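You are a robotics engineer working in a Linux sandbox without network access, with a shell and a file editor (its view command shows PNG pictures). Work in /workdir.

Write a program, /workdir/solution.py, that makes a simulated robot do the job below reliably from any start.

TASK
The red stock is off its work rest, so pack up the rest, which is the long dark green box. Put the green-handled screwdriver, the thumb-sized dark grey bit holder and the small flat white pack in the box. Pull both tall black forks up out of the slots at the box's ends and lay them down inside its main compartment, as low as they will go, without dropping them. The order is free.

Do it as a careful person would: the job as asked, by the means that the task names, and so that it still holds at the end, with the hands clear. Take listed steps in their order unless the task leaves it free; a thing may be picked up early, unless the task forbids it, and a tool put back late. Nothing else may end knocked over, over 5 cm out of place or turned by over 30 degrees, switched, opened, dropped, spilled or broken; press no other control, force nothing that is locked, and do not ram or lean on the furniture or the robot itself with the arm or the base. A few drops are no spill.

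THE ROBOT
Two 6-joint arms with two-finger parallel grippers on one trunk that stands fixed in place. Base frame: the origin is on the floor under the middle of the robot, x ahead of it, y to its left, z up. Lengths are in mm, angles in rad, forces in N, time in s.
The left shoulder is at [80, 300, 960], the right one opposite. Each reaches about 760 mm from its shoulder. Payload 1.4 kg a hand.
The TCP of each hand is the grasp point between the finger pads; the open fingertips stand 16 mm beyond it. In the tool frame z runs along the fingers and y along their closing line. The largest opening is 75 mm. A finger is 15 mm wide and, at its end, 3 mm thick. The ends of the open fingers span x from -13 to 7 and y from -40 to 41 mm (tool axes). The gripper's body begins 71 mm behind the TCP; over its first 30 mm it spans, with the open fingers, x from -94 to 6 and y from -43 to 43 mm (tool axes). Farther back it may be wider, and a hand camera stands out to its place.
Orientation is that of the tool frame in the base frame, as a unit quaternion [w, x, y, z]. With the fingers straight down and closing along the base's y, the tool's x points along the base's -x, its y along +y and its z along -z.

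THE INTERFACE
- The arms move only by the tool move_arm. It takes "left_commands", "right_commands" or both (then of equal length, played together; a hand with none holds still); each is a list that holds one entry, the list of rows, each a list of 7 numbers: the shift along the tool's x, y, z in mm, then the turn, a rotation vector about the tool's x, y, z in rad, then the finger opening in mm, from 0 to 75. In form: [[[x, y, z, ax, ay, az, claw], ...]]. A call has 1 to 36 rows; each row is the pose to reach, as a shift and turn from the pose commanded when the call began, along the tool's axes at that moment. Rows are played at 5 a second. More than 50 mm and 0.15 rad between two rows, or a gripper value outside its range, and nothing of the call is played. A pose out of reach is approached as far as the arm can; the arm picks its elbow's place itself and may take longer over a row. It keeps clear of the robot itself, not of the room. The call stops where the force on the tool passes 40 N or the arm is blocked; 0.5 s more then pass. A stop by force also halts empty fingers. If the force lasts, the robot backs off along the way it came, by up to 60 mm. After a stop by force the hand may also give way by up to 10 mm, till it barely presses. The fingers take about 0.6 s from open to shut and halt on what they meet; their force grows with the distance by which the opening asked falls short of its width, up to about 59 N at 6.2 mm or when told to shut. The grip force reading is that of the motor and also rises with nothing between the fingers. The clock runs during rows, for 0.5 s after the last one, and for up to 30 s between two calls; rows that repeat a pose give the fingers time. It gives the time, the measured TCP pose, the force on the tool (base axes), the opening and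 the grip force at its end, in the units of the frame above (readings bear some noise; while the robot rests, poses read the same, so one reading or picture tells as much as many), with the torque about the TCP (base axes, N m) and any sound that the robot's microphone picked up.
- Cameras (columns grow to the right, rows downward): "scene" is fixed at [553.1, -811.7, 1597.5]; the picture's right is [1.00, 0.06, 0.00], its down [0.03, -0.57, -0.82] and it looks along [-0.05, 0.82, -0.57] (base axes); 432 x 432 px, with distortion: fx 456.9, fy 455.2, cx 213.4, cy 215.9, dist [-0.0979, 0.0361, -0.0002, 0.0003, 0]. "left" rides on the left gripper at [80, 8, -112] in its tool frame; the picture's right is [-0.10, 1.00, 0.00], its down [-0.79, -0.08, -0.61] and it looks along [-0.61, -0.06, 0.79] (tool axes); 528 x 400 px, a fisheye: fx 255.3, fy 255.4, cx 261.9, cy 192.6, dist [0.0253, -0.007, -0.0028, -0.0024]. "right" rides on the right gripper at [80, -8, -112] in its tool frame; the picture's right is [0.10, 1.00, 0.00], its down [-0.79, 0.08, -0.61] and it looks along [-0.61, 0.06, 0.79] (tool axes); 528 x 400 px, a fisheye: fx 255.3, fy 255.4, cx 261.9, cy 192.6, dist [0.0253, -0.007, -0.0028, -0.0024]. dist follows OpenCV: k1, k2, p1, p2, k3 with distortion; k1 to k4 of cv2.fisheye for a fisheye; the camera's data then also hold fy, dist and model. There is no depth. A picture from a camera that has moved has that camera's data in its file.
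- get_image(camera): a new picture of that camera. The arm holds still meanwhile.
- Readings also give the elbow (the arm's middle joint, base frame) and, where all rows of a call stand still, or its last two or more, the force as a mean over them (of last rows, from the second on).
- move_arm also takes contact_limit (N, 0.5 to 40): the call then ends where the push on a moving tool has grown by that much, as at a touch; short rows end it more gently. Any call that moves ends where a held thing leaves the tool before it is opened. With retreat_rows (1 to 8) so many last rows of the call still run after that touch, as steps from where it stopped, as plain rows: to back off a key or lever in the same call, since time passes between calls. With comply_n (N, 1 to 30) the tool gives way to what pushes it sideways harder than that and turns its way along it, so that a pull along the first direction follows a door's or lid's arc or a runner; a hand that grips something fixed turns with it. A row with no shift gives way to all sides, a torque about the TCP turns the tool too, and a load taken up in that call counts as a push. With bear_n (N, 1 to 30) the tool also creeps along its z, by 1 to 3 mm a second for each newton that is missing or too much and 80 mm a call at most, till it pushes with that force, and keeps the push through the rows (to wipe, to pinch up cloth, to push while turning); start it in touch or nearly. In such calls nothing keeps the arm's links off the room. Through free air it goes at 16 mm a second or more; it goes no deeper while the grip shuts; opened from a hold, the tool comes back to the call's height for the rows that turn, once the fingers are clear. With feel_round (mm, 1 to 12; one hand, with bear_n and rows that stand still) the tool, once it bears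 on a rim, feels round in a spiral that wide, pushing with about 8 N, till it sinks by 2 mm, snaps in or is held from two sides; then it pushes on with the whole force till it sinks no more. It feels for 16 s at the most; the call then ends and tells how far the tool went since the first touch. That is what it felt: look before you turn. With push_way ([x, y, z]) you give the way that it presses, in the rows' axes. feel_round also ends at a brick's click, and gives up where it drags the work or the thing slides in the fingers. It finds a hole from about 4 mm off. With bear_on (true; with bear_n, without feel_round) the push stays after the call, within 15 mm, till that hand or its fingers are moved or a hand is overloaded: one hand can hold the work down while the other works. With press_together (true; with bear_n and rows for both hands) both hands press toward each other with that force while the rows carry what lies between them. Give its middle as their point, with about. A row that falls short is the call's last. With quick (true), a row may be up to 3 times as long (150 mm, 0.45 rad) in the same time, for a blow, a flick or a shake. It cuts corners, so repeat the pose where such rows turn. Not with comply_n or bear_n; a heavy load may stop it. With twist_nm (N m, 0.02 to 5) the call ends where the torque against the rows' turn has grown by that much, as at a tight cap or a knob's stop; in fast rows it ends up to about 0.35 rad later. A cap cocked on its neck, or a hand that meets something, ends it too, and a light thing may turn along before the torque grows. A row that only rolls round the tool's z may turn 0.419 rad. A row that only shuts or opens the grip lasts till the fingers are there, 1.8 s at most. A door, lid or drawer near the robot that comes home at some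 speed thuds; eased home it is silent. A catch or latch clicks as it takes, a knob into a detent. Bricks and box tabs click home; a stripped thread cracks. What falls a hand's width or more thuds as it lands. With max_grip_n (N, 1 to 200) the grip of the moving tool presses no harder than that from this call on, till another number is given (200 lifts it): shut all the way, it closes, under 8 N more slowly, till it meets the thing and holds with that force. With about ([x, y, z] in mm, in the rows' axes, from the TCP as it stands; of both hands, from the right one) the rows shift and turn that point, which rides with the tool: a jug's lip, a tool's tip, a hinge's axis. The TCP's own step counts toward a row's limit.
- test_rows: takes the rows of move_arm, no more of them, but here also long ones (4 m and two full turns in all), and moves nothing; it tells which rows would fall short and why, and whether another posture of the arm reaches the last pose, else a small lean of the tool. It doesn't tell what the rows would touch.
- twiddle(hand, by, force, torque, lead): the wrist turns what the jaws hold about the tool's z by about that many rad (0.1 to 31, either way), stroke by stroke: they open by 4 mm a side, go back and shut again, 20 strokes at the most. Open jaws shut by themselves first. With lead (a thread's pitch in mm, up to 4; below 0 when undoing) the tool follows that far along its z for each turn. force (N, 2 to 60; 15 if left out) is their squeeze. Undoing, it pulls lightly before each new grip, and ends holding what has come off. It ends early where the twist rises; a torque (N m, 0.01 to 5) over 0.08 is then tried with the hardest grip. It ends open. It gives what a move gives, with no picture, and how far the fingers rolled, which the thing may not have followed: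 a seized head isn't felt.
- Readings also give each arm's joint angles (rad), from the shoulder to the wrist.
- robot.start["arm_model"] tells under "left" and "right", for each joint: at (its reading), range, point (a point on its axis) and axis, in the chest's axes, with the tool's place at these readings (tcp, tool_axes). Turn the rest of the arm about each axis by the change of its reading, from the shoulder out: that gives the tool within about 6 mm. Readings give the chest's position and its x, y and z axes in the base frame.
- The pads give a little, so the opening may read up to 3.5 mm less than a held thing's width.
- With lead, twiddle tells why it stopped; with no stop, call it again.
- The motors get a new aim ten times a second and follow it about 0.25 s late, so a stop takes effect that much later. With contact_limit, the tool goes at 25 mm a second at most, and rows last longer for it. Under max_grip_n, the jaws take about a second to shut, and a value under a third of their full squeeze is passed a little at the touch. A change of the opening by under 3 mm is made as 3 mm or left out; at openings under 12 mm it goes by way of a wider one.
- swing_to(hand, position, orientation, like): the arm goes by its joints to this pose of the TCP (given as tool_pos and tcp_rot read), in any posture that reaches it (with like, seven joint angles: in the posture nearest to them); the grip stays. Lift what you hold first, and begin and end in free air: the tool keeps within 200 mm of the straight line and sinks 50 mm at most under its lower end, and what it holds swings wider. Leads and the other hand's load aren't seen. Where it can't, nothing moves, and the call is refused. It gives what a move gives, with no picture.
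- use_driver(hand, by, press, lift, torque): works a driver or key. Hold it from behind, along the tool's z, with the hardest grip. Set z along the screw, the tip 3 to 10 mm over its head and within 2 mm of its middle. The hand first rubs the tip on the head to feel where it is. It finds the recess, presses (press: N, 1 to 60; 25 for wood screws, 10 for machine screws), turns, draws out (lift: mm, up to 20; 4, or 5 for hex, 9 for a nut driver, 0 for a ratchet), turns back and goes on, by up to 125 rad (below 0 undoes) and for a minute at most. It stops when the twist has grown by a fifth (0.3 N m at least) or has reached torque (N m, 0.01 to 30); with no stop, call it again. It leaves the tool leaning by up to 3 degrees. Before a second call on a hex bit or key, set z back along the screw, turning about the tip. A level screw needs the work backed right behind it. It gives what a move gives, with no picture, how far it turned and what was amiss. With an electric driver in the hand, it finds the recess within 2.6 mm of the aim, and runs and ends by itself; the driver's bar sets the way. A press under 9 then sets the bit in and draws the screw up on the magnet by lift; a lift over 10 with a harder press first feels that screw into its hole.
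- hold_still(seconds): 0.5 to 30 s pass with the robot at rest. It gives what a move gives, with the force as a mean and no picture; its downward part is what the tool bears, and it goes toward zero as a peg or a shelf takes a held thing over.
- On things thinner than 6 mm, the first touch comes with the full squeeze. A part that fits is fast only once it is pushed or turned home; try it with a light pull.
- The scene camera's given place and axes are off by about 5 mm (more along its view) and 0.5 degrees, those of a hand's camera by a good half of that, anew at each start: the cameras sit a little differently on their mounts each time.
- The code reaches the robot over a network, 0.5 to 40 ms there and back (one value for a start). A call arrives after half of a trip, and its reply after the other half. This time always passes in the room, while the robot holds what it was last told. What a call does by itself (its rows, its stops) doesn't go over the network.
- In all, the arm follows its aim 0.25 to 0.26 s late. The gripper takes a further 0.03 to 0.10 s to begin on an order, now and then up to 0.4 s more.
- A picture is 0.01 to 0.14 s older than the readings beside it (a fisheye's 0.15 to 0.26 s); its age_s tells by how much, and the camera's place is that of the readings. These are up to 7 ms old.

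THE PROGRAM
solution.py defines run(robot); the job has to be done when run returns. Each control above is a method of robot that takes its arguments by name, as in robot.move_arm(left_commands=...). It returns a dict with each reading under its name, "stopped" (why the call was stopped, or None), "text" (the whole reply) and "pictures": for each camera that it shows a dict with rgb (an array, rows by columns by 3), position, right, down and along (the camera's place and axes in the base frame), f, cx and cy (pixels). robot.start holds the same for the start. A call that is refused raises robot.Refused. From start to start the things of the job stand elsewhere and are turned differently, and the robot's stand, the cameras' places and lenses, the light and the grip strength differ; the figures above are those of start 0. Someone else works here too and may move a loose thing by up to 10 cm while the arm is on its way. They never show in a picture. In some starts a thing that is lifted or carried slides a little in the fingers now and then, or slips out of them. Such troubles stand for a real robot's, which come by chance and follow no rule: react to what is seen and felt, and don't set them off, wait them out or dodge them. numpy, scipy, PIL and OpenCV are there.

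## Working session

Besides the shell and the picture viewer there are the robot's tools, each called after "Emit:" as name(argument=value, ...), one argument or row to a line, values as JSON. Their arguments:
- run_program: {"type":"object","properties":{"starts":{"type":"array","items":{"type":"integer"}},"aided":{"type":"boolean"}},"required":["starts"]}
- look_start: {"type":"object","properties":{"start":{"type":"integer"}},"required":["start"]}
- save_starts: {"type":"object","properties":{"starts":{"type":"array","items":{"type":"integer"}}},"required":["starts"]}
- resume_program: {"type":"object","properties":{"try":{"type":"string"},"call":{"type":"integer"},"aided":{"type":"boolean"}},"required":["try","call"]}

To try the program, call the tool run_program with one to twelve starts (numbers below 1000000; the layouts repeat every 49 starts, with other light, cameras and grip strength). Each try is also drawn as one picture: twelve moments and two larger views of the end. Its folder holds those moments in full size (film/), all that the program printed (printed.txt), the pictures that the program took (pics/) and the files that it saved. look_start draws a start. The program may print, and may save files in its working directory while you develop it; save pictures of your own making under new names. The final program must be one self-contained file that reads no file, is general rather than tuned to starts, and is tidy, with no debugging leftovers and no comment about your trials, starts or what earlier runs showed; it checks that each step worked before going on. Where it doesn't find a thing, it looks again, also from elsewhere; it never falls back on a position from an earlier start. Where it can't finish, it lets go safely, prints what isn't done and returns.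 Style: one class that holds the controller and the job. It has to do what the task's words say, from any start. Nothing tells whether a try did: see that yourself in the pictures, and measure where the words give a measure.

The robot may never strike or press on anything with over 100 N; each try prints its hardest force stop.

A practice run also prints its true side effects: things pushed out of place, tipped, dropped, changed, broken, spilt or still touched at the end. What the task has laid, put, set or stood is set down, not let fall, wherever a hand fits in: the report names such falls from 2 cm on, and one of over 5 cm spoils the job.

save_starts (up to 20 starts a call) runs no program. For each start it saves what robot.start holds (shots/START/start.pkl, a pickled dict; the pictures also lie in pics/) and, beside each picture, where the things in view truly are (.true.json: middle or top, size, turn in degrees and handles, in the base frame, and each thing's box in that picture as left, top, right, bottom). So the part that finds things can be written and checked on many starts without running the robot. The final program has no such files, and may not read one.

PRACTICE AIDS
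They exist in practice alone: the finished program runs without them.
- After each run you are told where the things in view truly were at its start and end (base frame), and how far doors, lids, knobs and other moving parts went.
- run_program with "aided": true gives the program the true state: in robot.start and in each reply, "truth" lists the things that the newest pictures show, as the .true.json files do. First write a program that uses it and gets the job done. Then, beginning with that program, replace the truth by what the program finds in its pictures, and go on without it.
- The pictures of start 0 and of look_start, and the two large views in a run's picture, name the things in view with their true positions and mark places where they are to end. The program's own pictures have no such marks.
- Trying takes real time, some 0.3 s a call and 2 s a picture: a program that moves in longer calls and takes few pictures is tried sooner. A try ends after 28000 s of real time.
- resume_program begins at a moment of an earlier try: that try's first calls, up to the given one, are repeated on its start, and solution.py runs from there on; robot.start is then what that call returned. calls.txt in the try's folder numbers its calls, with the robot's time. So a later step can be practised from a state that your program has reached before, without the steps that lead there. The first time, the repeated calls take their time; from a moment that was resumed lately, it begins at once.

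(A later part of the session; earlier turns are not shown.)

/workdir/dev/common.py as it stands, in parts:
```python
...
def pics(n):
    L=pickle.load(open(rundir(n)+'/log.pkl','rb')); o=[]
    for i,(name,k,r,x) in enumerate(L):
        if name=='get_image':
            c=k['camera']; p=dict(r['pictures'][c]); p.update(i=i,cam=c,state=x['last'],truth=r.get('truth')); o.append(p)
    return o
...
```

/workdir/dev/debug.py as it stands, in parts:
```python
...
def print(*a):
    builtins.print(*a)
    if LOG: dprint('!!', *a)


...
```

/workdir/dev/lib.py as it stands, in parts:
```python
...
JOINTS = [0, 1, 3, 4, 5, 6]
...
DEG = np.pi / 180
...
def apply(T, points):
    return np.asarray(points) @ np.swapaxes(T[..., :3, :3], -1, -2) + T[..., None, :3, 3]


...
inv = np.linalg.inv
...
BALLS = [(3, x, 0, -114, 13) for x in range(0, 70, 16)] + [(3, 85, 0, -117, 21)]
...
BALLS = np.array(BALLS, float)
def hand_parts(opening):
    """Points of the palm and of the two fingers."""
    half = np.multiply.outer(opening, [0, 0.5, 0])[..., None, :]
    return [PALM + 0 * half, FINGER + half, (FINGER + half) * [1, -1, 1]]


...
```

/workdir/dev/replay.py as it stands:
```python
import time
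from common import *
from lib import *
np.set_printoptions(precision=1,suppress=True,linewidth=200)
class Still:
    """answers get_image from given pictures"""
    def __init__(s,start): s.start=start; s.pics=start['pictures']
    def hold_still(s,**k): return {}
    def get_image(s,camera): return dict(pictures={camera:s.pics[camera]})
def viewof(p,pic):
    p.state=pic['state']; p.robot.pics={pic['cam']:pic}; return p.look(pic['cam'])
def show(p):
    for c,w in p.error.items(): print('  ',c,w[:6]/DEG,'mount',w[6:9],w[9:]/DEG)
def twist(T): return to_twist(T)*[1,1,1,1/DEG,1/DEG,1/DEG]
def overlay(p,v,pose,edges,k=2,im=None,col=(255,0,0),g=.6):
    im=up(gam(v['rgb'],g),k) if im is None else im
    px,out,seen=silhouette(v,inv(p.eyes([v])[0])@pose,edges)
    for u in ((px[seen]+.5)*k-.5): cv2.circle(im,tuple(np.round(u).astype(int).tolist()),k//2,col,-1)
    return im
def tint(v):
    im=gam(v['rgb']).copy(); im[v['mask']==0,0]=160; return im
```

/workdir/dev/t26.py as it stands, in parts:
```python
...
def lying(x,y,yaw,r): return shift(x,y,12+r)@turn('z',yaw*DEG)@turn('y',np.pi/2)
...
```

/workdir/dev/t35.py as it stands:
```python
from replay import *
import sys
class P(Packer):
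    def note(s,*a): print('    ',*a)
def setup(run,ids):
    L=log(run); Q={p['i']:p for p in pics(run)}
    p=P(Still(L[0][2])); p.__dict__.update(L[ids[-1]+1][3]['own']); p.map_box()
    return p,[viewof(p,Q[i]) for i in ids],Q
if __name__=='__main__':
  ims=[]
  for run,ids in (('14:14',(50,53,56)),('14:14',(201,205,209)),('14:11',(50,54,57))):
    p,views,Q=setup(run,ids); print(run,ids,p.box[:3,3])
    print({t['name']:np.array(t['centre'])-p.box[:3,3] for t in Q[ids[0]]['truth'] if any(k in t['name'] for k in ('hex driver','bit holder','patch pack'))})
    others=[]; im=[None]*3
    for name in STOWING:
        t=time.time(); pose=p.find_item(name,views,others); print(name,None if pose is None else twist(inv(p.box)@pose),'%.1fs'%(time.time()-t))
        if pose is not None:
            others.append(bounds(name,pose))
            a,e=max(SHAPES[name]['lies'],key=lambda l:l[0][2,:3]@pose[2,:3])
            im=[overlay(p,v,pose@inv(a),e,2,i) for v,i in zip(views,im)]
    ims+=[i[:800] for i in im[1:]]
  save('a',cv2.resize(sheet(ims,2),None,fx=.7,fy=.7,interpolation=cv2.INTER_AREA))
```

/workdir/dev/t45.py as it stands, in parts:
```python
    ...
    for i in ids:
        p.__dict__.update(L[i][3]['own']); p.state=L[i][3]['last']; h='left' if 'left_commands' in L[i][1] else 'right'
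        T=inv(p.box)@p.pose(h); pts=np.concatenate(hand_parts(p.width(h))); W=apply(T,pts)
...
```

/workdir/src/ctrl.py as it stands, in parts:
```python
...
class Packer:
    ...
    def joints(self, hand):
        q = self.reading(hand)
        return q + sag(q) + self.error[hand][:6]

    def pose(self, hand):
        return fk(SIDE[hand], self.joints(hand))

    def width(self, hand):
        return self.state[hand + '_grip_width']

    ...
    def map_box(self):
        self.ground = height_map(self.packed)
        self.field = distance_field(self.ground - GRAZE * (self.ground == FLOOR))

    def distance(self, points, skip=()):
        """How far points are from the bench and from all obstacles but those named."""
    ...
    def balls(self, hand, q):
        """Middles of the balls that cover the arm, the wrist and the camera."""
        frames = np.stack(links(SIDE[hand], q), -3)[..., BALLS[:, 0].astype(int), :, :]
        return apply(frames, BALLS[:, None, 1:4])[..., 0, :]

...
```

Emit:
run_program(
  starts=[101,102,103,104,105,106,107,108,109,110,111,113],
  aided=true,
)

```text
start 101: the program ran to its end; ended at 937 s after 423 calls; force stops 0; side effects: none; picture: runs/017_start101/film.png
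truly, at the start (base frame, mm): green hex driver middle [371.0, 236.0, 911.0], turned -90.0 degrees; green range box middle [630.0, 60.0, 957.0], turned -90.0 degrees; grey bit holder middle [467.0, 3.0, 926.0], turned 102.0 degrees; white patch pack middle [423.0, 50.0, 925.0], turned 145.0 degrees; narrow rest fork middle [628.0, -200.0, 1065.0], turned -90.0 degrees; wide rest fork middle [628.0, 313.0, 1059.0], turned -90.0 degrees; bore solvent bottle middle [450.0, 500.0, 940.0], turned -90.0 degrees; yellow rag middle [440.0, 515.0, 946.0], its own corners [[429.0, 446.0, 933.0], [426.0, 565.0, 902.0], [459.0, 564.0, 901.0], [488.0, 488.0, 972.0]], 42% lying open; gun oil spray can middle [634.0, 176.0, 942.0], turned -3.0 degrees; oil spray button middle [630.0, 96.0, 942.0], slid to -0.0 (shut 0.0, open 3.0); top tool unit drawer middle [562.0, 465.0, 779.0], slid to 0.0 (shut 0.0, open 475.0); barrelled rifle action middle [402.0, -897.0, 919.0], turned -90.0 degrees; red rifle stock middle [509.0, -792.0, 923.0], turned -90.0 degrees; white degreaser can middle [648.0, 57.0, 938.0], turned -64.0 degrees; flat black jag case middle [706.0, 191.0, 923.0], turned -90.0 degrees; steel parts tray middle [650.0, -420.0, 909.0], turned -94.0 degrees
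truly, at the end (base frame, mm): green hex driver middle [722.0, -47.0, 923.0], turned 2.0 degrees; green range box middle [630.0, 60.0, 957.0], turned -90.0 degrees; grey bit holder middle [561.0, 165.0, 938.0], turned 77.0 degrees; white patch pack middle [565.0, 116.0, 937.0], turned 89.0 degrees; narrow rest fork middle [666.0, -56.0, 971.0], turned -39.0 degrees; wide rest fork middle [627.0, -54.0, 955.0], turned -39.0 degrees; yellow rag middle [440.0, 515.0, 946.0], its own corners [[429.0, 446.0, 933.0], [426.0, 565.0, 902.0], [459.0, 564.0, 901.0], [488.0, 488.0, 972.0]], 42% lying open; bore solvent bottle middle [450.0, 500.0, 940.0], turned -90.0 degrees
truly, parts that move: oil spray button slides from 0 (shut) to 3 (open) mm: -0 at the start, -0 to -0 on the way, -0 at the end; top tool unit drawer slides from 0 (shut) to 475 (open) mm: 0 at the start, 0 to 0 on the way, 0 at the end; second tool unit drawer slides from 0 (shut) to 475 (open) mm: 0 at the start, 0 to 0 on the way, 0 at the end; left counter cupboard door turns from 0 (shut) to 108 (open) degrees: 0 at the start, 0 to 0 on the way, 0 at the end
pack: the hand does not get to it
pack: the hand does not get to it
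All is packed.
tops [[912.0, 997.0], [923.0, 1018.0]] 1971 s real

start 102: the program ran to its end; ended at 754 s after 346 calls; force stops 0; side effects: none; picture: runs/017_start102/film.png
truly, at the start (base frame, mm): green hex driver middle [371.0, 286.0, 911.0], turned -90.0 degrees; green range box middle [630.0, 110.0, 957.0], turned -90.0 degrees; grey bit holder middle [447.0, 134.0, 926.0], turned -69.0 degrees; white patch pack middle [409.0, -81.0, 925.0], turned -88.0 degrees; narrow rest fork middle [628.0, -150.0, 1065.0], turned -90.0 degrees; wide rest fork middle [628.0, 363.0, 1059.0], turned -90.0 degrees; bore solvent bottle middle [450.0, 550.0, 940.0], turned -90.0 degrees; yellow rag middle [440.0, 565.0, 946.0], its own corners [[429.0, 496.0, 933.0], [426.0, 615.0, 902.0], [459.0, 614.0, 901.0], [488.0, 538.0, 972.0]], 42% lying open; barrelled rifle action middle [402.0, -847.0, 919.0], turned -90.0 degrees; gun oil spray can middle [634.0, 226.0, 942.0], turned -3.0 degrees; red rifle stock middle [509.0, -742.0, 923.0], turned -90.0 degrees; oil spray button middle [630.0, 146.0, 942.0], slid to -0.0 (shut 0.0, open 3.0); white degreaser can middle [648.0, 107.0, 938.0], turned -64.0 degrees; top tool unit drawer middle [562.0, 515.0, 779.0], slid to 0.0 (shut 0.0, open 475.0); flat black jag case middle [706.0, 241.0, 923.0], turned -90.0 degrees; degreaser cap middle [695.0, 130.0, 938.0], turned -64.0 degrees
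truly, at the end (base frame, mm): green hex driver middle [724.0, 14.0, 923.0], turned -2.0 degrees; green range box middle [630.0, 110.0, 957.0], turned -90.0 degrees; grey bit holder middle [563.0, 151.0, 938.0], turned -71.0 degrees; white patch pack middle [567.0, 230.0, 937.0], turned 0.0 degrees; narrow rest fork middle [639.0, -6.0, 978.0], turned -100.0 degrees; wide rest fork middle [651.0, -2.0, 954.0], turned -100.0 degrees; yellow rag middle [440.0, 565.0, 946.0], its own corners [[429.0, 496.0, 933.0], [426.0, 615.0, 902.0], [459.0, 614.0, 901.0], [488.0, 538.0, 972.0]], 42% lying open; bore solvent bottle middle [450.0, 550.0, 940.0], turned -90.0 degrees
truly, parts that move: oil spray button slides from 0 (shut) to 3 (open) mm: -0 at the start, -0 to -0 on the way, -0 at the end; top tool unit drawer slides from 0 (shut) to 475 (open) mm: 0 at the start, 0 to 0 on the way, 0 at the end; second tool unit drawer slides from 0 (shut) to 475 (open) mm: 0 at the start, 0 to 0 on the way, 0 at the end; left counter cupboard door turns from 0 (shut) to 108 (open) degrees: 0 at the start, 0 to 0 on the way, 0 at the end; ink pad lid turns from 0 (shut) to 150 (open) degrees: 150 at the start, 150 to 150 on the way, 150 at the end
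All is packed.
tops [[912.0, 996.0], [932.0, 1024.0]] 1783 s real

start 103: the program ran to its end; ended at 731 s after 332 calls; force stops 0; side effects: none; picture: runs/017_start103/film.png
truly, at the start (base frame, mm): green hex driver middle [371.0, 136.0, 911.0], turned -90.0 degrees; green range box middle [630.0, -40.0, 957.0], turned -90.0 degrees; grey bit holder middle [423.0, 31.0, 926.0], turned 115.0 degrees; white patch pack middle [373.0, -184.0, 925.0], turned -1.0 degrees; narrow rest fork middle [628.0, -300.0, 1065.0], turned -90.0 degrees; wide rest fork middle [628.0, 213.0, 1059.0], turned -90.0 degrees; yellow rag middle [440.0, 415.0, 946.0], its own corners [[429.0, 346.0, 933.0], [426.0, 465.0, 902.0], [459.0, 464.0, 901.0], [488.0, 388.0, 972.0]], 42% lying open; bore solvent bottle middle [450.0, 400.0, 940.0], turned -90.0 degrees; top tool unit drawer middle [562.0, 365.0, 779.0], slid to 0.0 (shut 0.0, open 475.0); gun oil spray can middle [634.0, 76.0, 942.0], turned -3.0 degrees; job card middle [622.0, 530.0, 900.0], its own corners [[581.0, 591.0, 900.0], [587.0, 465.0, 900.0], [663.0, 469.0, 900.0], [657.0, 595.0, 900.0]], 100% lying open; steel parts tray middle [650.0, -520.0, 909.0], turned -94.0 degrees
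truly, at the end (base frame, mm): green hex driver middle [587.0, -178.0, 923.0], turned 0.0 degrees; green range box middle [630.0, -40.0, 957.0], turned -90.0 degrees; grey bit holder middle [564.0, 111.0, 938.0], turned -165.0 degrees; white patch pack middle [580.0, -11.0, 937.0], turned -85.0 degrees; narrow rest fork middle [663.0, -155.0, 971.0], turned -26.0 degrees; wide rest fork middle [638.0, -158.0, 954.0], turned -26.0 degrees; yellow rag middle [440.0, 415.0, 946.0], its own corners [[429.0, 346.0, 933.0], [426.0, 465.0, 902.0], [459.0, 464.0, 901.0], [488.0, 388.0, 972.0]], 42% lying open; bore solvent bottle middle [450.0, 400.0, 940.0], turned -90.0 degrees
truly, parts that move: top tool unit drawer slides from 0 (shut) to 475 (open) mm: 0 at the start, 0 to 0 on the way, 0 at the end; oil spray button slides from 0 (shut) to 3 (open) mm: -0 at the start, -0 to -0 on the way, -0 at the end; second tool unit drawer slides from 0 (shut) to 475 (open) mm: 0 at the start, 0 to 0 on the way, 0 at the end; left counter cupboard door turns from 0 (shut) to 108 (open) degrees: 0 at the start, 0 to 0 on the way, 0 at the end
All is packed.
tops [[912.0, 996.0], [912.0, 1031.0]] 1789 s real

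start 104: the program ran to its end; ended at 748 s after 340 calls; force stops 0; side effects: none; picture: runs/017_start104/film.png
truly, at the start (base frame, mm): green hex driver middle [371.0, 236.0, 911.0], turned -90.0 degrees; green range box middle [630.0, 60.0, 957.0], turned -90.0 degrees; grey bit holder middle [376.0, 169.0, 926.0], turned -172.0 degrees; white patch pack middle [436.0, -173.0, 925.0], turned 162.0 degrees; narrow rest fork middle [628.0, -200.0, 1065.0], turned -90.0 degrees; wide rest fork middle [628.0, 313.0, 1059.0], turned -90.0 degrees; bore solvent bottle middle [450.0, 500.0, 940.0], turned -90.0 degrees; yellow rag middle [440.0, 515.0, 946.0], its own corners [[429.0, 446.0, 933.0], [426.0, 565.0, 902.0], [459.0, 564.0, 901.0], [488.0, 488.0, 972.0]], 42% lying open; gun oil spray can middle [634.0, 176.0, 942.0], turned -3.0 degrees; oil spray button middle [630.0, 96.0, 942.0], slid to -0.0 (shut 0.0, open 3.0); top tool unit drawer middle [562.0, 465.0, 779.0], slid to 0.0 (shut 0.0, open 475.0); barrelled rifle action middle [402.0, -897.0, 919.0], turned -90.0 degrees; red rifle stock middle [509.0, -792.0, 923.0], turned -90.0 degrees; white degreaser can middle [648.0, 57.0, 938.0], turned -64.0 degrees; flat black jag case middle [706.0, 191.0, 923.0], turned -90.0 degrees; steel parts tray middle [650.0, -420.0, 909.0], turned -94.0 degrees
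truly, at the end (base frame, mm): green hex driver middle [719.0, -43.0, 923.0], turned 5.0 degrees; green range box middle [630.0, 60.0, 957.0], turned -90.0 degrees; grey bit holder middle [561.0, 208.0, 938.0], turned 122.0 degrees; white patch pack middle [567.0, 117.0, 937.0], turned -180.0 degrees; narrow rest fork middle [660.0, -58.0, 971.0], turned -38.0 degrees; wide rest fork middle [628.0, -54.0, 954.0], turned -38.0 degrees; yellow rag middle [440.0, 515.0, 946.0], its own corners [[429.0, 446.0, 933.0], [426.0, 565.0, 902.0], [459.0, 564.0, 901.0], [488.0, 488.0, 972.0]], 42% lying open; bore solvent bottle middle [450.0, 500.0, 940.0], turned -90.0 degrees
truly, parts that move: oil spray button slides from 0 (shut) to 3 (open) mm: -0 at the start, -0 to -0 on the way, -0 at the end; top tool unit drawer slides from 0 (shut) to 475 (open) mm: 0 at the start, 0 to 0 on the way, 0 at the end; second tool unit drawer slides from 0 (shut) to 475 (open) mm: 0 at the start, 0 to 0 on the way, 0 at the end
All is packed.
tops [[912.0, 995.0], [923.0, 1019.0]] 1758 s real

start 105: the program ran to its end; ended at 730 s after 342 calls; force stops 0; side effects: none; picture: runs/017_start105/film.png
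truly, at the start (base frame, mm): green hex driver middle [371.0, 236.0, 911.0], turned -90.0 degrees; green range box middle [630.0, 60.0, 957.0], turned -90.0 degrees; grey bit holder middle [367.0, 162.0, 926.0], turned 17.0 degrees; white patch pack middle [385.0, -215.0, 925.0], turned 124.0 degrees; narrow rest fork middle [628.0, -200.0, 1065.0], turned -90.0 degrees; wide rest fork middle [628.0, 313.0, 1059.0], turned -90.0 degrees; bore solvent bottle middle [450.0, 500.0, 940.0], turned -90.0 degrees; yellow rag middle [440.0, 515.0, 946.0], its own corners [[429.0, 446.0, 933.0], [426.0, 565.0, 902.0], [459.0, 564.0, 901.0], [488.0, 488.0, 972.0]], 42% lying open; gun oil spray can middle [634.0, 176.0, 942.0], turned -3.0 degrees; oil spray button middle [630.0, 96.0, 942.0], slid to -0.0 (shut 0.0, open 3.0); top tool unit drawer middle [562.0, 465.0, 779.0], slid to 0.0 (shut 0.0, open 475.0); barrelled rifle action middle [402.0, -897.0, 919.0], turned -90.0 degrees; red rifle stock middle [509.0, -792.0, 923.0], turned -90.0 degrees; white degreaser can middle [648.0, 57.0, 938.0], turned -64.0 degrees; flat black jag case middle [706.0, 191.0, 923.0], turned -90.0 degrees; steel parts tray middle [650.0, -420.0, 909.0], turned -94.0 degrees
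truly, at the end (base frame, mm): green hex driver middle [724.0, -38.0, 923.0], turned -1.0 degrees; green range box middle [630.0, 60.0, 957.0], turned -90.0 degrees; grey bit holder middle [558.0, 205.0, 938.0], turned 69.0 degrees; white patch pack middle [573.0, 116.0, 937.0], turned 180.0 degrees; narrow rest fork middle [652.0, -59.0, 976.0], turned -60.0 degrees; wide rest fork middle [640.0, -57.0, 952.0], turned -60.0 degrees; yellow rag middle [440.0, 515.0, 946.0], its own corners [[429.0, 446.0, 933.0], [426.0, 565.0, 902.0], [459.0, 564.0, 901.0], [488.0, 488.0, 972.0]], 42% lying open; bore solvent bottle middle [450.0, 500.0, 940.0], turned -90.0 degrees
truly, parts that move: oil spray button slides from 0 (shut) to 3 (open) mm: -0 at the start, -0 to -0 on the way, -0 at the end; top tool unit drawer slides from 0 (shut) to 475 (open) mm: 0 at the start, 0 to 0 on the way, 0 at the end; second tool unit drawer slides from 0 (shut) to 475 (open) mm: 0 at the start, 0 to 0 on the way, 0 at the end
All is packed.
tops [[912.0, 992.0], [933.0, 1018.0]] 1766 s real

start 106: the program ran to its end; ended at 898 s after 405 calls; force stops 0; side effects: none; picture: runs/017_start106/film.png
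truly, at the start (base frame, mm): green hex driver middle [421.0, 286.0, 911.0], turned -90.0 degrees; green range box middle [680.0, 110.0, 957.0], turned -90.0 degrees; grey bit holder middle [516.0, 46.0, 926.0], turned -129.0 degrees; white patch pack middle [416.0, -112.0, 925.0], turned 84.0 degrees; narrow rest fork middle [678.0, -150.0, 1065.0], turned -90.0 degrees; wide rest fork middle [678.0, 363.0, 1059.0], turned -90.0 degrees; yellow rag middle [490.0, 565.0, 946.0], its own corners [[479.0, 496.0, 933.0], [476.0, 615.0, 902.0], [509.0, 614.0, 901.0], [538.0, 538.0, 972.0]], 42% lying open; bore solvent bottle middle [500.0, 550.0, 940.0], turned -90.0 degrees; top tool unit drawer middle [612.0, 515.0, 779.0], slid to 0.0 (shut 0.0, open 475.0); job card middle [672.0, 680.0, 900.0], its own corners [[631.0, 741.0, 900.0], [637.0, 615.0, 900.0], [713.0, 619.0, 900.0], [707.0, 745.0, 900.0]], 100% lying open; right counter cupboard door middle [414.0, -382.0, 511.0], turned to 0.0 degrees (shut 0.0, open 108.0); steel parts tray middle [700.0, -370.0, 909.0], turned -94.0 degrees; second tool unit drawer middle [612.0, 515.0, 635.0], slid to 0.0 (shut 0.0, open 475.0)
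truly, at the end (base frame, mm): green hex driver middle [675.0, 28.0, 925.0], turned -154.0 degrees; green range box middle [680.0, 110.0, 957.0], turned -90.0 degrees; grey bit holder middle [621.0, 235.0, 938.0], turned -133.0 degrees; white patch pack middle [621.0, 195.0, 937.0], turned 89.0 degrees; narrow rest fork middle [700.0, -7.0, 979.0], turned 112.0 degrees; wide rest fork middle [722.0, -10.0, 951.0], turned -68.0 degrees; yellow rag middle [490.0, 565.0, 946.0], its own corners [[479.0, 496.0, 933.0], [476.0, 615.0, 902.0], [509.0, 614.0, 901.0], [538.0, 538.0, 972.0]], 42% lying open; bore solvent bottle middle [500.0, 550.0, 940.0], turned -90.0 degrees
truly, parts that move: top tool unit drawer slides from 0 (shut) to 475 (open) mm: 0 at the start, 0 to 0 on the way, 0 at the end; right counter cupboard door turns from 0 (shut) to 108 (open) degrees: 0 at the start, 0 to 0 on the way, 0 at the end; second tool unit drawer slides from 0 (shut) to 475 (open) mm: 0 at the start, 0 to 0 on the way, 0 at the end; oil spray button slides from 0 (shut) to 3 (open) mm: -0 at the start, -0 to -0 on the way, -0 at the end; left counter cupboard door turns from 0 (shut) to 108 (open) degrees: 0 at the start, 0 to 0 on the way, 0 at the end
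All is packed.
tops [[912.0, 990.0], [939.0, 1019.0]] 1950 s real

start 107: the program ran to its end; ended at 707 s after 336 calls; force stops 0; side effects: none; picture: runs/017_start107/film.png
truly, at the start (base frame, mm): green hex driver middle [421.0, 336.0, 911.0], turned -90.0 degrees; green range box middle [680.0, 160.0, 957.0], turned -90.0 degrees; grey bit holder middle [479.0, 142.0, 926.0], turned -95.0 degrees; white patch pack middle [499.0, -38.0, 925.0], turned -45.0 degrees; narrow rest fork middle [678.0, -100.0, 1065.0], turned -90.0 degrees; wide rest fork middle [678.0, 413.0, 1059.0], turned -90.0 degrees; yellow rag middle [490.0, 615.0, 946.0], its own corners [[479.0, 546.0, 933.0], [476.0, 665.0, 902.0], [509.0, 664.0, 901.0], [538.0, 588.0, 972.0]], 42% lying open; bore solvent bottle middle [500.0, 600.0, 940.0], turned -90.0 degrees; top tool unit drawer middle [612.0, 565.0, 779.0], slid to 0.0 (shut 0.0, open 475.0); right counter cupboard door middle [414.0, -332.0, 511.0], turned to 0.0 degrees (shut 0.0, open 108.0); steel parts tray middle [700.0, -320.0, 909.0], turned -94.0 degrees; red rifle stock middle [559.0, -692.0, 923.0], turned -90.0 degrees; second tool unit drawer middle [612.0, 565.0, 635.0], slid to 0.0 (shut 0.0, open 475.0); barrelled rifle action middle [452.0, -797.0, 919.0], turned -90.0 degrees; job card middle [672.0, 730.0, 900.0], its own corners [[631.0, 791.0, 900.0], [637.0, 665.0, 900.0], [713.0, 669.0, 900.0], [707.0, 795.0, 900.0]], 100% lying open
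truly, at the end (base frame, mm): green hex driver middle [771.0, 65.0, 923.0], turned 3.0 degrees; green range box middle [680.0, 160.0, 957.0], turned -90.0 degrees; grey bit holder middle [622.0, 291.0, 938.0], turned -7.0 degrees; white patch pack middle [617.0, 231.0, 937.0], turned -1.0 degrees; narrow rest fork middle [732.0, 48.0, 971.0], turned 157.0 degrees; wide rest fork middle [705.0, 49.0, 954.0], turned -23.0 degrees; yellow rag middle [490.0, 615.0, 946.0], its own corners [[479.0, 546.0, 933.0], [476.0, 665.0, 902.0], [509.0, 664.0, 901.0], [538.0, 588.0, 972.0]], 42% lying open; bore solvent bottle middle [500.0, 600.0, 940.0], turned -90.0 degrees; barrelled rifle action middle [452.0, -797.0, 919.0], turned -90.0 degrees
truly, parts that move: top tool unit drawer slides from 0 (shut) to 475 (open) mm: 0 at the start, 0 to 0 on the way, 0 at the end; right counter cupboard door turns from 0 (shut) to 108 (open) degrees: 0 at the start, 0 to 0 on the way, 0 at the end; second tool unit drawer slides from 0 (shut) to 475 (open) mm: 0 at the start, 0 to 0 on the way, 0 at the end; oil spray button slides from 0 (shut) to 3 (open) mm: -0 at the start, -0 to -0 on the way, -0 at the end; left counter cupboard door turns from 0 (shut) to 108 (open) degrees: 0 at the start, 0 to 0 on the way, 0 at the end
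All is packed.
tops [[912.0, 996.0], [923.0, 1018.0]] 1677 s real

start 108: the program ran to its end; ended at 754 s after 347 calls; force stops 0; side effects: none; picture: runs/017_start108/film.png
truly, at the start (base frame, mm): green hex driver middle [371.0, 136.0, 911.0], turned -90.0 degrees; green range box middle [630.0, -40.0, 957.0], turned -90.0 degrees; grey bit holder middle [455.0, -49.0, 926.0], turned -94.0 degrees; white patch pack middle [358.0, -255.0, 925.0], turned -47.0 degrees; narrow rest fork middle [628.0, -300.0, 1065.0], turned -90.0 degrees; wide rest fork middle [628.0, 213.0, 1059.0], turned -90.0 degrees; yellow rag middle [440.0, 415.0, 946.0], its own corners [[429.0, 346.0, 933.0], [426.0, 465.0, 902.0], [459.0, 464.0, 901.0], [488.0, 388.0, 972.0]], 42% lying open; bore solvent bottle middle [450.0, 400.0, 940.0], turned -90.0 degrees; top tool unit drawer middle [562.0, 365.0, 779.0], slid to 0.0 (shut 0.0, open 475.0); gun oil spray can middle [634.0, 76.0, 942.0], turned -3.0 degrees; job card middle [622.0, 530.0, 900.0], its own corners [[581.0, 591.0, 900.0], [587.0, 465.0, 900.0], [663.0, 469.0, 900.0], [657.0, 595.0, 900.0]], 100% lying open; steel parts tray middle [650.0, -520.0, 909.0], turned -94.0 degrees
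truly, at the end (base frame, mm): green hex driver middle [648.0, -134.0, 923.0], turned 108.0 degrees; green range box middle [630.0, -40.0, 957.0], turned -90.0 degrees; grey bit holder middle [560.0, 106.0, 938.0], turned -93.0 degrees; white patch pack middle [576.0, -6.0, 937.0], turned -86.0 degrees; narrow rest fork middle [629.0, -157.0, 977.0], turned -100.0 degrees; wide rest fork middle [657.0, -153.0, 953.0], turned -100.0 degrees; yellow rag middle [440.0, 415.0, 946.0], its own corners [[429.0, 346.0, 933.0], [426.0, 465.0, 902.0], [459.0, 464.0, 901.0], [488.0, 388.0, 972.0]], 42% lying open; bore solvent bottle middle [450.0, 400.0, 940.0], turned -90.0 degrees
truly, parts that move: top tool unit drawer slides from 0 (shut) to 475 (open) mm: 0 at the start, 0 to 0 on the way, 0 at the end; oil spray button slides from 0 (shut) to 3 (open) mm: -0 at the start, -0 to -0 on the way, -0 at the end; second tool unit drawer slides from 0 (shut) to 475 (open) mm: 0 at the start, 0 to 0 on the way, 0 at the end; left counter cupboard door turns from 0 (shut) to 108 (open) degrees: 0 at the start, 0 to 0 on the way, 0 at the end
All is packed.
tops [[912.0, 995.0], [933.0, 1020.0]] 1735 s real

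start 109: the program ran to its end; ended at 852 s after 364 calls; force stops 0; side effects: none; picture: runs/017_start109/film.png
truly, at the start (base frame, mm): green hex driver middle [421.0, 86.0, 911.0], turned -90.0 degrees; green range box middle [680.0, -90.0, 957.0], turned -90.0 degrees; grey bit holder middle [444.0, 8.0, 926.0], turned 32.0 degrees; white patch pack middle [416.0, -195.0, 925.0], turned 172.0 degrees; narrow rest fork middle [678.0, -350.0, 1065.0], turned -90.0 degrees; wide rest fork middle [678.0, 163.0, 1059.0], turned -90.0 degrees; yellow rag middle [490.0, 365.0, 946.0], its own corners [[479.0, 296.0, 933.0], [476.0, 415.0, 902.0], [509.0, 414.0, 901.0], [538.0, 338.0, 972.0]], 42% lying open; bore solvent bottle middle [500.0, 350.0, 940.0], turned -90.0 degrees; top tool unit drawer middle [612.0, 315.0, 779.0], slid to 0.0 (shut 0.0, open 475.0); second tool unit drawer middle [612.0, 315.0, 635.0], slid to 0.0 (shut 0.0, open 475.0); left counter cupboard door middle [414.0, -186.0, 511.0], turned to 0.0 degrees (shut 0.0, open 108.0); job card middle [672.0, 480.0, 900.0], its own corners [[631.0, 541.0, 900.0], [637.0, 415.0, 900.0], [713.0, 419.0, 900.0], [707.0, 545.0, 900.0]], 100% lying open; white degreaser can middle [698.0, -93.0, 938.0], turned -64.0 degrees
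truly, at the end (base frame, mm): green range box middle [680.0, -90.0, 957.0], turned -90.0 degrees; grey bit holder middle [625.0, 56.0, 938.0], turned 80.0 degrees; white patch pack middle [632.0, -55.0, 937.0], turned 96.0 degrees; narrow rest fork middle [692.0, -203.0, 978.0], turned -80.0 degrees; wide rest fork middle [720.0, -206.0, 951.0], turned -80.0 degrees; yellow rag middle [490.0, 365.0, 946.0], its own corners [[479.0, 296.0, 933.0], [476.0, 415.0, 902.0], [509.0, 414.0, 901.0], [538.0, 338.0, 972.0]], 42% lying open; bore solvent bottle middle [500.0, 350.0, 940.0], turned -90.0 degrees
truly, parts that move: top tool unit drawer slides from 0 (shut) to 475 (open) mm: 0 at the start, 0 to 0 on the way, 0 at the end; second tool unit drawer slides from 0 (shut) to 475 (open) mm: 0 at the start, 0 to 0 on the way, 0 at the end; left counter cupboard door turns from 0 (shut) to 108 (open) degrees: 0 at the start, 0 to 0 on the way, 0 at the end; oil spray button slides from 0 (shut) to 3 (open) mm: -0 at the start, -0 to -0 on the way, -0 at the end; ink pad lid turns from 0 (shut) to 150 (open) degrees: 150 at the start, 150 to 150 on the way, 150 at the end
All is packed.
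tops [[912.0, 990.0], [940.0, 1016.0]] 1890 s real

start 110: the program ran to its end; ended at 892 s after 400 calls; force stops 0; side effects: none; picture: runs/017_start110/film.png
truly, at the start (base frame, mm): green hex driver middle [421.0, 286.0, 911.0], turned -90.0 degrees; green range box middle [680.0, 110.0, 957.0], turned -90.0 degrees; grey bit holder middle [392.0, 129.0, 926.0], turned 148.0 degrees; white patch pack middle [469.0, 19.0, 925.0], turned 100.0 degrees; narrow rest fork middle [678.0, -150.0, 1065.0], turned -90.0 degrees; wide rest fork middle [678.0, 363.0, 1059.0], turned -90.0 degrees; yellow rag middle [490.0, 565.0, 946.0], its own corners [[479.0, 496.0, 933.0], [476.0, 615.0, 902.0], [509.0, 614.0, 901.0], [538.0, 538.0, 972.0]], 42% lying open; top tool unit drawer middle [612.0, 515.0, 779.0], slid to 0.0 (shut 0.0, open 475.0); right counter cupboard door middle [414.0, -382.0, 511.0], turned to 0.0 degrees (shut 0.0, open 108.0); steel parts tray middle [700.0, -370.0, 909.0], turned -94.0 degrees; job card middle [672.0, 680.0, 900.0], its own corners [[631.0, 741.0, 900.0], [637.0, 615.0, 900.0], [713.0, 619.0, 900.0], [707.0, 745.0, 900.0]], 100% lying open; second tool unit drawer middle [612.0, 515.0, 635.0], slid to 0.0 (shut 0.0, open 475.0)
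truly, at the end (base frame, mm): green hex driver middle [678.0, 36.0, 925.0], turned -141.0 degrees; green range box middle [680.0, 110.0, 957.0], turned -90.0 degrees; grey bit holder middle [622.0, 264.0, 938.0], turned 124.0 degrees; white patch pack middle [623.0, 190.0, 937.0], turned 89.0 degrees; narrow rest fork middle [710.0, -12.0, 975.0], turned 81.0 degrees; wide rest fork middle [719.0, -5.0, 952.0], turned -99.0 degrees; yellow rag middle [490.0, 565.0, 946.0], its own corners [[479.0, 496.0, 933.0], [476.0, 615.0, 902.0], [509.0, 614.0, 901.0], [538.0, 538.0, 972.0]], 42% lying open; bore solvent bottle middle [500.0, 550.0, 940.0], turned -90.0 degrees
truly, parts that move: top tool unit drawer slides from 0 (shut) to 475 (open) mm: 0 at the start, 0 to 0 on the way, 0 at the end; right counter cupboard door turns from 0 (shut) to 108 (open) degrees: 0 at the start, 0 to 0 on the way, 0 at the end; second tool unit drawer slides from 0 (shut) to 475 (open) mm: 0 at the start, 0 to 0 on the way, 0 at the end; oil spray button slides from 0 (shut) to 3 (open) mm: -0 at the start, -0 to -0 on the way, -0 at the end; left counter cupboard door turns from 0 (shut) to 108 (open) degrees: 0 at the start, 0 to 0 on the way, 0 at the end
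All is packed.
tops [[912.0, 991.0], [931.0, 1019.0]] 1929 s real

start 111: the program ran to its end; ended at 750 s after 345 calls; force stops 0; side effects: none; picture: runs/017_start111/film.png
truly, at the start (base frame, mm): green hex driver middle [371.0, 136.0, 911.0], turned -90.0 degrees; green range box middle [630.0, -40.0, 957.0], turned -90.0 degrees; grey bit holder middle [435.0, 74.0, 926.0], turned 58.0 degrees; white patch pack middle [465.0, -269.0, 925.0], turned 92.0 degrees; narrow rest fork middle [628.0, -300.0, 1065.0], turned -90.0 degrees; wide rest fork middle [628.0, 213.0, 1059.0], turned -90.0 degrees; yellow rag middle [440.0, 415.0, 946.0], its own corners [[429.0, 346.0, 933.0], [426.0, 465.0, 902.0], [459.0, 464.0, 901.0], [488.0, 388.0, 972.0]], 42% lying open; bore solvent bottle middle [450.0, 400.0, 940.0], turned -90.0 degrees; top tool unit drawer middle [562.0, 365.0, 779.0], slid to 0.0 (shut 0.0, open 475.0); gun oil spray can middle [634.0, 76.0, 942.0], turned -3.0 degrees; job card middle [622.0, 530.0, 900.0], its own corners [[581.0, 591.0, 900.0], [587.0, 465.0, 900.0], [663.0, 469.0, 900.0], [657.0, 595.0, 900.0]], 100% lying open; steel parts tray middle [650.0, -520.0, 909.0], turned -94.0 degrees
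truly, at the end (base frame, mm): green hex driver middle [591.0, -159.0, 922.0], turned -8.0 degrees; green range box middle [630.0, -40.0, 957.0], turned -90.0 degrees; grey bit holder middle [564.0, 107.0, 938.0], turned 138.0 degrees; white patch pack middle [576.0, -7.0, 937.0], turned 93.0 degrees; narrow rest fork middle [625.0, -157.0, 980.0], turned -97.0 degrees; wide rest fork middle [641.0, -162.0, 953.0], turned -97.0 degrees; yellow rag middle [440.0, 415.0, 946.0], its own corners [[429.0, 346.0, 933.0], [426.0, 465.0, 902.0], [459.0, 464.0, 901.0], [488.0, 388.0, 972.0]], 42% lying open; bore solvent bottle middle [450.0, 400.0, 940.0], turned -90.0 degrees
truly, parts that move: top tool unit drawer slides from 0 (shut) to 475 (open) mm: 0 at the start, 0 to 0 on the way, 0 at the end; oil spray button slides from 0 (shut) to 3 (open) mm: -0 at the start, -0 to -0 on the way, -0 at the end
All is packed.
tops [[912.0, 994.0], [937.0, 1022.0]] 1748 s real

start 113: the program ran to its end; ended at 826 s after 364 calls; force stops 0; side effects: none; picture: runs/017_start113/film.png
truly, at the start (base frame, mm): green hex driver middle [421.0, 86.0, 911.0], turned -90.0 degrees; green range box middle [680.0, -90.0, 957.0], turned -90.0 degrees; grey bit holder middle [387.0, -106.0, 926.0], turned 102.0 degrees; white patch pack middle [417.0, -164.0, 925.0], turned -61.0 degrees; narrow rest fork middle [678.0, -350.0, 1065.0], turned -90.0 degrees; wide rest fork middle [678.0, 163.0, 1059.0], turned -90.0 degrees; yellow rag middle [490.0, 365.0, 946.0], its own corners [[479.0, 296.0, 933.0], [476.0, 415.0, 902.0], [509.0, 414.0, 901.0], [538.0, 338.0, 972.0]], 42% lying open; bore solvent bottle middle [500.0, 350.0, 940.0],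 turned -90.0 degrees; top tool unit drawer middle [612.0, 315.0, 779.0], slid to 0.0 (shut 0.0, open 475.0); second tool unit drawer middle [612.0, 315.0, 635.0], slid to 0.0 (shut 0.0, open 475.0); left counter cupboard door middle [414.0, -186.0, 511.0], turned to 0.0 degrees (shut 0.0, open 108.0); job card middle [672.0, 480.0, 900.0], its own corners [[631.0, 541.0, 900.0], [637.0, 415.0, 900.0], [713.0, 419.0, 900.0], [707.0, 545.0, 900.0]], 100% lying open; white degreaser can middle [698.0, -93.0, 938.0], turned -64.0 degrees
truly, at the end (base frame, mm): green range box middle [680.0, -90.0, 957.0], turned -90.0 degrees; grey bit holder middle [628.0, -60.0, 938.0], turned 83.0 degrees; white patch pack middle [627.0, 55.0, 937.0], turned -3.0 degrees; narrow rest fork middle [689.0, -209.0, 978.0], turned -92.0 degrees; wide rest fork middle [712.0, -208.0, 952.0], turned 88.0 degrees; yellow rag middle [490.0, 365.0, 946.0], its own corners [[479.0, 296.0, 933.0], [476.0, 415.0, 902.0], [509.0, 414.0, 901.0], [538.0, 338.0, 972.0]], 42% lying open; bore solvent bottle middle [500.0, 350.0, 940.0], turned -90.0 degrees
truly, parts that move: top tool unit drawer slides from 0 (shut) to 475 (open) mm: 0 at the start, 0 to 0 on the way, 0 at the end; second tool unit drawer slides from 0 (shut) to 475 (open) mm: 0 at the start, 0 to 0 on the way, 0 at the end; left counter cupboard door turns from 0 (shut) to 108 (open) degrees: 0 at the start, 0 to 0 on the way, 0 at the end; oil spray button slides from 0 (shut) to 3 (open) mm: -0 at the start, -0 to -0 on the way, -0 at the end; ink pad lid turns from 0 (shut) to 150 (open) degrees: 150 at the start, 150 to 150 on the way, 150 at the end
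All is packed.
tops [[912.0, 993.0], [935.0, 1020.0]] 1852 s real
```

```bash
cd /workdir; grep -n "!!\|# item pack\|# refind pack" runs/017_start101/debug.txt | cut -c1-160; n=$(grep -n "!!" runs/017_start101/debug.txt | head -1 | cut -d: -f1); sed -n "$((n-12)),$((n))p" runs/017_start101/debug.txt | cut -c1-150; cat dev/t51.py
```

```text
204:   # item pack left -1.0460083223807133 [216.   18.2  16.6  -0.    0.  -70.  145.7   2.4  -0.1  -0.1   1. ]
209:   # refind pack 0.8076923076923077 [ 0.1 -0.1 -0.  -0.  -0.  -0.3]
222:!! pack: the hand does not get to it
250:   # item pack left -1.026547175131984 [217.   19.2  13.9   0.    0.  -70.8 150.6   0.1   0.1  -0.    1. ]
255:   # refind pack 0.8461538461538461 [ 0.4 -0.2 -0.1 -0.  -0.  -0.2]
268:!! pack: the hand does not get to it
300:   # item pack left -1.317860242319084 [-154.3   24.5   -4.8    2.9    0.   -69.    55.9    0.2   -0.     0.     1. ]
305:   # refind pack 0.7692307692307693 [ 2.1 -0.7 -0.1 -0.  -0.   0.6]
506:!! All is packed.
179 1135s l n 4 at [-224.6   -8.9  124.7] q [34. 28. 58. 83. 99. 87.] F [-3.5, 2.2, -1.9] w 39.7 0.1  
180 1137s l n 5 at [-220.7   -9.   105.4] q [34. 31. 59. 82. 99. 87.] F [-1.0, 1.3, 0.7] w 39.7 0.1  
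181 1137s l n 3 at [-219.2  -10.3   94. ] q [ 34.  32.  60.  81. 100.  87.] F [-2.7, 1.9, 0.1] w 39.7 0.0  
182 1138s l n 3 at [-215.3  -11.8   82.3] q [ 34.  33.  60.  81. 100.  88.] F [-1.2, 2.0, 1.6] w 39.7 0.0  
183 1139s l n 3 at [-216.1  -14.3   69.1] q [ 35.  34.  61.  79. 101.  89.] F [-0.4, 1.2, 1.5] w 39.7 0.1  
184 1140s l n 3 at [-214.1  -12.8   57.1] q [ 35.  35.  63.  77. 102.  89.] F [0.7, 0.0, 2.2] w 39.7 0.1  
185 1141s l n 4 at [-213.3  -11.8   46. ] q [ 36.  36.  63.  78. 105.  91.] F [-2.9, 2.7, -1.6] w 39.7 0.0  
186 1142s l n 4 at [-211.8  -12.    34.9] q [ 37.  38.  63.  78. 107.  92.] F [-2.6, 2.1, -0.2] w 39.7 0.1  
187 1143s l n 3 at [-211.8   -9.9   32.2] q [ 37.  40.  61.  80. 109.  93.] F [-4.3, 4.2, 2.4] w 39.5 0.0  
188 1145s l n 3 at [-211.6   -9.7   31.5] q [ 37.  40.  61.  80. 110.  93.] F [-0.8, 0.3, 6.7] w 39.3 0.1  
189 1146s l n 3 at [-211.    -9.5   31.6] q [ 37.  40.  60.  81. 110.  93.] F [-3.4, 2.4, 7.8] w 39.3 0.1  
190 1148s l n 3 at [-211.   -10.5   30.7] q [ 37.  40.  61.  80. 110.  93.] F [-4.6, 3.0, 7.9] w 39.1 0.0  
!! pack: the hand does not get to it
# things that jump while not held, and slides in the hand
from t46 import *
for run in sys.argv[1:]:
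    L=log(run); last={}; s=run+': '; rel={}
    for i,(n,k,r,x) in enumerate(L[1:],1):
        own=x['own']; held={TN[v[0]]:h for h,v in own['held'].items()}
        for t in r.get('truth') or []:
            nm=t['name']; c=np.array(t.get('centre',[0,0,0]),float)
            if nm in held:
                h=held[nm]; q=np.array(x['last'][h+'_joint angles'])[JOINTS]
                o=apply(inv(fk(SIDE[h],q+sag(q)+own['error'][h][:6])),[c])[0]
                if (nm,h) in rel and np.linalg.norm(o-rel[nm,h])>5 and i-last[nm][0]<2: s+=f'{i} SLIDE {nm.split()[1 if "fork" not in nm else 0]} {np.round(o-rel[nm,h])} '
                rel[nm,h]=o
            elif nm in last and np.linalg.norm(c-last[nm][1])>6 and 'fork' not in nm and not (nm in TN.values() and c[0]>own['box'][0,3]-100): s+=f'{i} JUMP {nm} {c-last[nm][1]} '
            last[nm]=i,c
    print(s)
```

```bash
cd /workdir/dev; python t51.py 17:101 17:102 17:103 17:104 17:105 17:106 17:107 17:108 17:109 17:110 17:111 17:113 | sed 's/[0-9]* SLIDE [a-z]* \[[^]]*\] //g' | cut -c1-300; python - <<'E'
from t35 import *
L=log('17:101')
for i in (179,183,186,187,190):
    p=P(Still(L[0][2])); p.__dict__.update(L[i][3]['own']); p.state=L[i][3]['last']; p.map_box()
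    T=p.pose('left'); W=apply(T,np.concatenate(hand_parts(p.width('left')))); d=p.distance(W,['strip','pack']); k=d.argmin()
    B=p.balls('left',p.joints('left')); db=p.distance(B,['strip','pack'])-BALLS[:,4]; j=db.argmin()
    print(i,'%.0f'%d[k],(inv(p.box)@np.r_[W[k],1])[:3],'ball %.0f'%db[j],BALLS[j],(inv(p.box)@np.r_[B[j],1])[:3], 'pack',(inv(p.box)@p.lying['pack'])[:3,3],[ (t['centre'],t['yaw']) for t in L[i][2]['truth'] if 'patch pack' in t['name']],p.box[:3,3])
print(np.round(T[:3,:3],2))
E
grep "# cal" ../runs/017_start101/debug.txt
```

```text
17:101: 
17:102: 
17:103: 
17:104: 269 JUMP white degreaser can [-4.  7.  0.] 269 JUMP degreaser cap [-4.  7.  0.] 323 JUMP oil spray button [-10.   1.   0.] 323 JUMP gun oil spray can [-10.   0.   0.] 
17:105: 270 JUMP white degreaser can [-5.  6.  0.] 270 JUMP oil spray button [-6.  1.  0.] 270 JUMP degreaser cap [-7.  9.  0.] 
17:106: 336 JUMP white degreaser can [-4.  9.  0.] 336 JUMP oil spray button [-8.  1.  0.] 336 JUMP degreaser cap [-5. 10.  0.] 336 JUMP gun oil spray can [-7.  0.  0.] 339 JUMP white degreaser can [ 3. -6.  0.] 339 JUMP degreaser cap [ 3. -7.  0.] 
17:107: 
17:108: 
17:109: 292 JUMP white degreaser can [-4.  7.  0.] 292 JUMP degreaser cap [-3.  7.  0.] 
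17:110: 
17:111: 
17:113: 
179 59 [-189.9   -1.6  130.5] ball 74 [ 0.  0.  0. 60. 45.] [-532.   216.   111.9] pack [-210.7  -11.2   24.9] [([423.0, 50.0, 925.0], 145.0)] [630.2  52.3 901. ]
183 30 [-162.7   18.8  120.6] ball 59 [  2.  75.   0. -74.  40.] [-160.6  -39.5  247. ] pack [-210.7  -11.2   24.9] [([423.0, 50.0, 925.0], 145.0)] [630.2  52.3 901. ]
186 19 [-151.2   26.7  119.9] ball 41 [  2.  75.   0. -74.  40.] [-160.1  -59.   208.4] pack [-210.7  -11.2   24.9] [([423.0, 50.0, 925.0], 145.0)] [630.2  52.3 901. ]
187 19 [-140.5   20.9  130.7] ball 40 [  2.  75.   0. -74.  40.] [-160.5  -65.1  203. ] pack [-210.7  -11.2   24.9] [([423.0, 50.0, 925.0], 145.0)] [630.2  52.3 901. ]
190 17 [-140.1   20.   129.5] ball 40 [  2.  75.   0. -74.  40.] [-160.3  -66.5  201.3] pack [-210.7  -11.2   24.9] [([423.0, 50.0, 925.0], 145.0)] [630.2  52.3 901. ]
[[-0.5 -0.8  0.2]
 [-0.8  0.6  0.3]
 [-0.3 -0.  -0.9]]
   # cal 0.4549529359031824 [630.2  52.3 901.    0.    0.   -0. ] {'left': array([-0.2,  0. ,  0.3,  1.1, -1.2,  3.7, -0.3, -1.5,  0.4]), 'right': array([-1. ,  0.8,  0.4,  1.7, -0.3, -1.3,  3.9,  2.1,  4.1]), 'scene': array([0., 0., 0., 0., 0., 0., 0., 0., 0.])}
```

```bash
cd /workdir/dev; python - <<'E'
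from t35 import *
L=log('17:101')
for i in (186,187,188,189,190):
    print(i,L[i][2]['text'].replace('\n',' | ')[:60], np.round(L[i][1]['left_commands'][0][-1],3), np.round(np.array(L[i][2]['left_joint angles'])[JOINTS]/DEG,1), L[i][2]['left_moment'])
E
sed -n 255,268p ../runs/017_start101/debug.txt | cut -c1-130; cat ../runs/017_start101/calls.txt | sed -n 186,192p | cut -c1-200; ls ../runs/017_start101/film; python - <<'E'
from t35 import *
Q={p['i']:p for p in pics('17:101')}; print(sorted(Q))
E
```

```text
186 time: 444.2 | left_tool_pos: [421.6, 41.7, 939.1] | left_tcp [ 2.8 -0.6 10.8 -0.  -0.  -0.  40. ] [ 36.9  37.7  62.5  76.9 108.5  88.4] [0.01, 0.06, -0.08]
187 time: 445.3 | left_tool_pos: [422.0, 43.8, 936.8] | left_tcp [ 5.4 -0.1 10.6 -0.  -0.   0.  40. ] [ 37.5  39.3  60.5  79.1 110.5  89.5] [-0.05, -0.27, 0.07]
188 time: 446.4 | left_tool_pos: [422.3, 43.6, 935.9] | left_tcp [ 4.1 -0.4  5.2 -0.   0.   0.  40. ] [ 37.6  39.6  60.2  79.4 110.9  89.8] [0.0, -0.58, 0.19]
189 time: 447.6 | left_tool_pos: [422.6, 44.1, 935.5] | left_tcp [ 3.4 -1.1  4.2 -0.   0.   0.  40. ] [ 37.5  39.7  60.   79.5 110.8  89.8] [0.03, -0.8, 0.27]
190 time: 448.7 | left_tool_pos: [422.8, 43.6, 935.1] | left_tcp [ 4.3 -0.9  3.9  0.   0.   0.  40. ] [ 37.6  39.6  60.4  79.  110.8  89.7] [0.06, -1.0, 0.38]
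   # refind pack 0.8461538461538461 [ 0.4 -0.2 -0.1 -0.  -0.  -0.2]
220 1294s l n 4 at [-221.3  -10.6  119.3] q [ 35.  30.  57.  83. 100.  87.] F [-3.7, 4.2, -2.8] w 39.7 0.0  
221 1295s l n 4 at [-219.1  -11.9  105.3] q [ 35.  31.  58.  82. 100.  87.] F [-6.1, 4.5, -4.9] w 39.7 0.0  
222 1296s l n 3 at [-216.1  -10.    93.7] q [ 34.  32.  59.  81. 101.  88.] F [-0.1, -0.1, 1.2] w 39.7 0.1  
223 1297s l n 3 at [-215.3  -11.1   82.9] q [ 35.  33.  60.  81. 101.  88.] F [-0.4, 0.7, 1.3] w 39.7 0.1  
224 1299s l n 4 at [-214.   -12.5   68.9] q [ 35.  34.  61.  80. 102.  89.] F [0.0, 0.8, 1.3] w 39.7 0.0  
225 1300s l n 3 at [-213.4  -12.6   57.2] q [ 35.  35.  63.  78. 103.  89.] F [0.0, 0.6, 1.8] w 39.7 0.2  
226 1301s l n 4 at [-213.6  -10.6   41.9] q [ 36.  37.  63.  78. 106.  91.] F [-3.3, 2.5, -0.5] w 39.7 0.0  
227 1302s l n 4 at [-211.1  -11.7   34.2] q [ 37.  38.  63.  78. 108.  92.] F [0.4, 0.7, 1.2] w 39.7 0.1  
228 1303s l n 4 at [-211.2   -9.6   31.2] q [ 38.  40.  61.  80. 110.  94.] F [-6.5, 5.4, 2.1] w 39.5 0.0  
229 1304s l n 2 at [-210.9   -9.8   30.9] q [ 38.  40.  61.  80. 110.  94.] F [-5.1, 3.5, 4.5] w 39.5 0.0  
230 1305s l n 2 at [-211.4   -9.4   29.7] q [ 38.  40.  61.  80. 110.  94.] F [-4.0, 2.8, 5.7] w 39.3 0.2  
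231 1307s l n 2 at [-210.6  -10.1   29.7] q [ 38.  40.  61.  80. 110.  94.] F [-1.6, 0.4, 9.9] w 39.1 0.0  
!! pack: the hand does not get to it
186 444.2 s move_arm
187 445.3 s move_arm
188 446.4 s move_arm
189 447.6 s move_arm
190 448.7 s move_arm
191 453.3 s move_arm
192 454.8 s move_arm
00_0s.png
01_30s.png
02_89s.png
03_170s.png
04_252s.png
05_329s.png
06_464s.png
07_589s.png
08_719s.png
09_774s.png
10_872s.png
11_937s.png
[1, 9, 12, 15, 18, 21, 24, 28, 32, 35, 38, 41, 44, 47, 50, 52, 55, 58, 62, 66, 68, 72, 96, 97, 120, 121, 125, 151, 152, 173, 174, 178, 203, 206, 210, 213, 215, 219, 244, 247, 251, 255, 257, 261, 284, 285, 311, 312, 320, 321, 336, 337, 340, 341, 365, 368, 370, 374, 375, 390, 391, 394, 395, 418, 421, 423]
```

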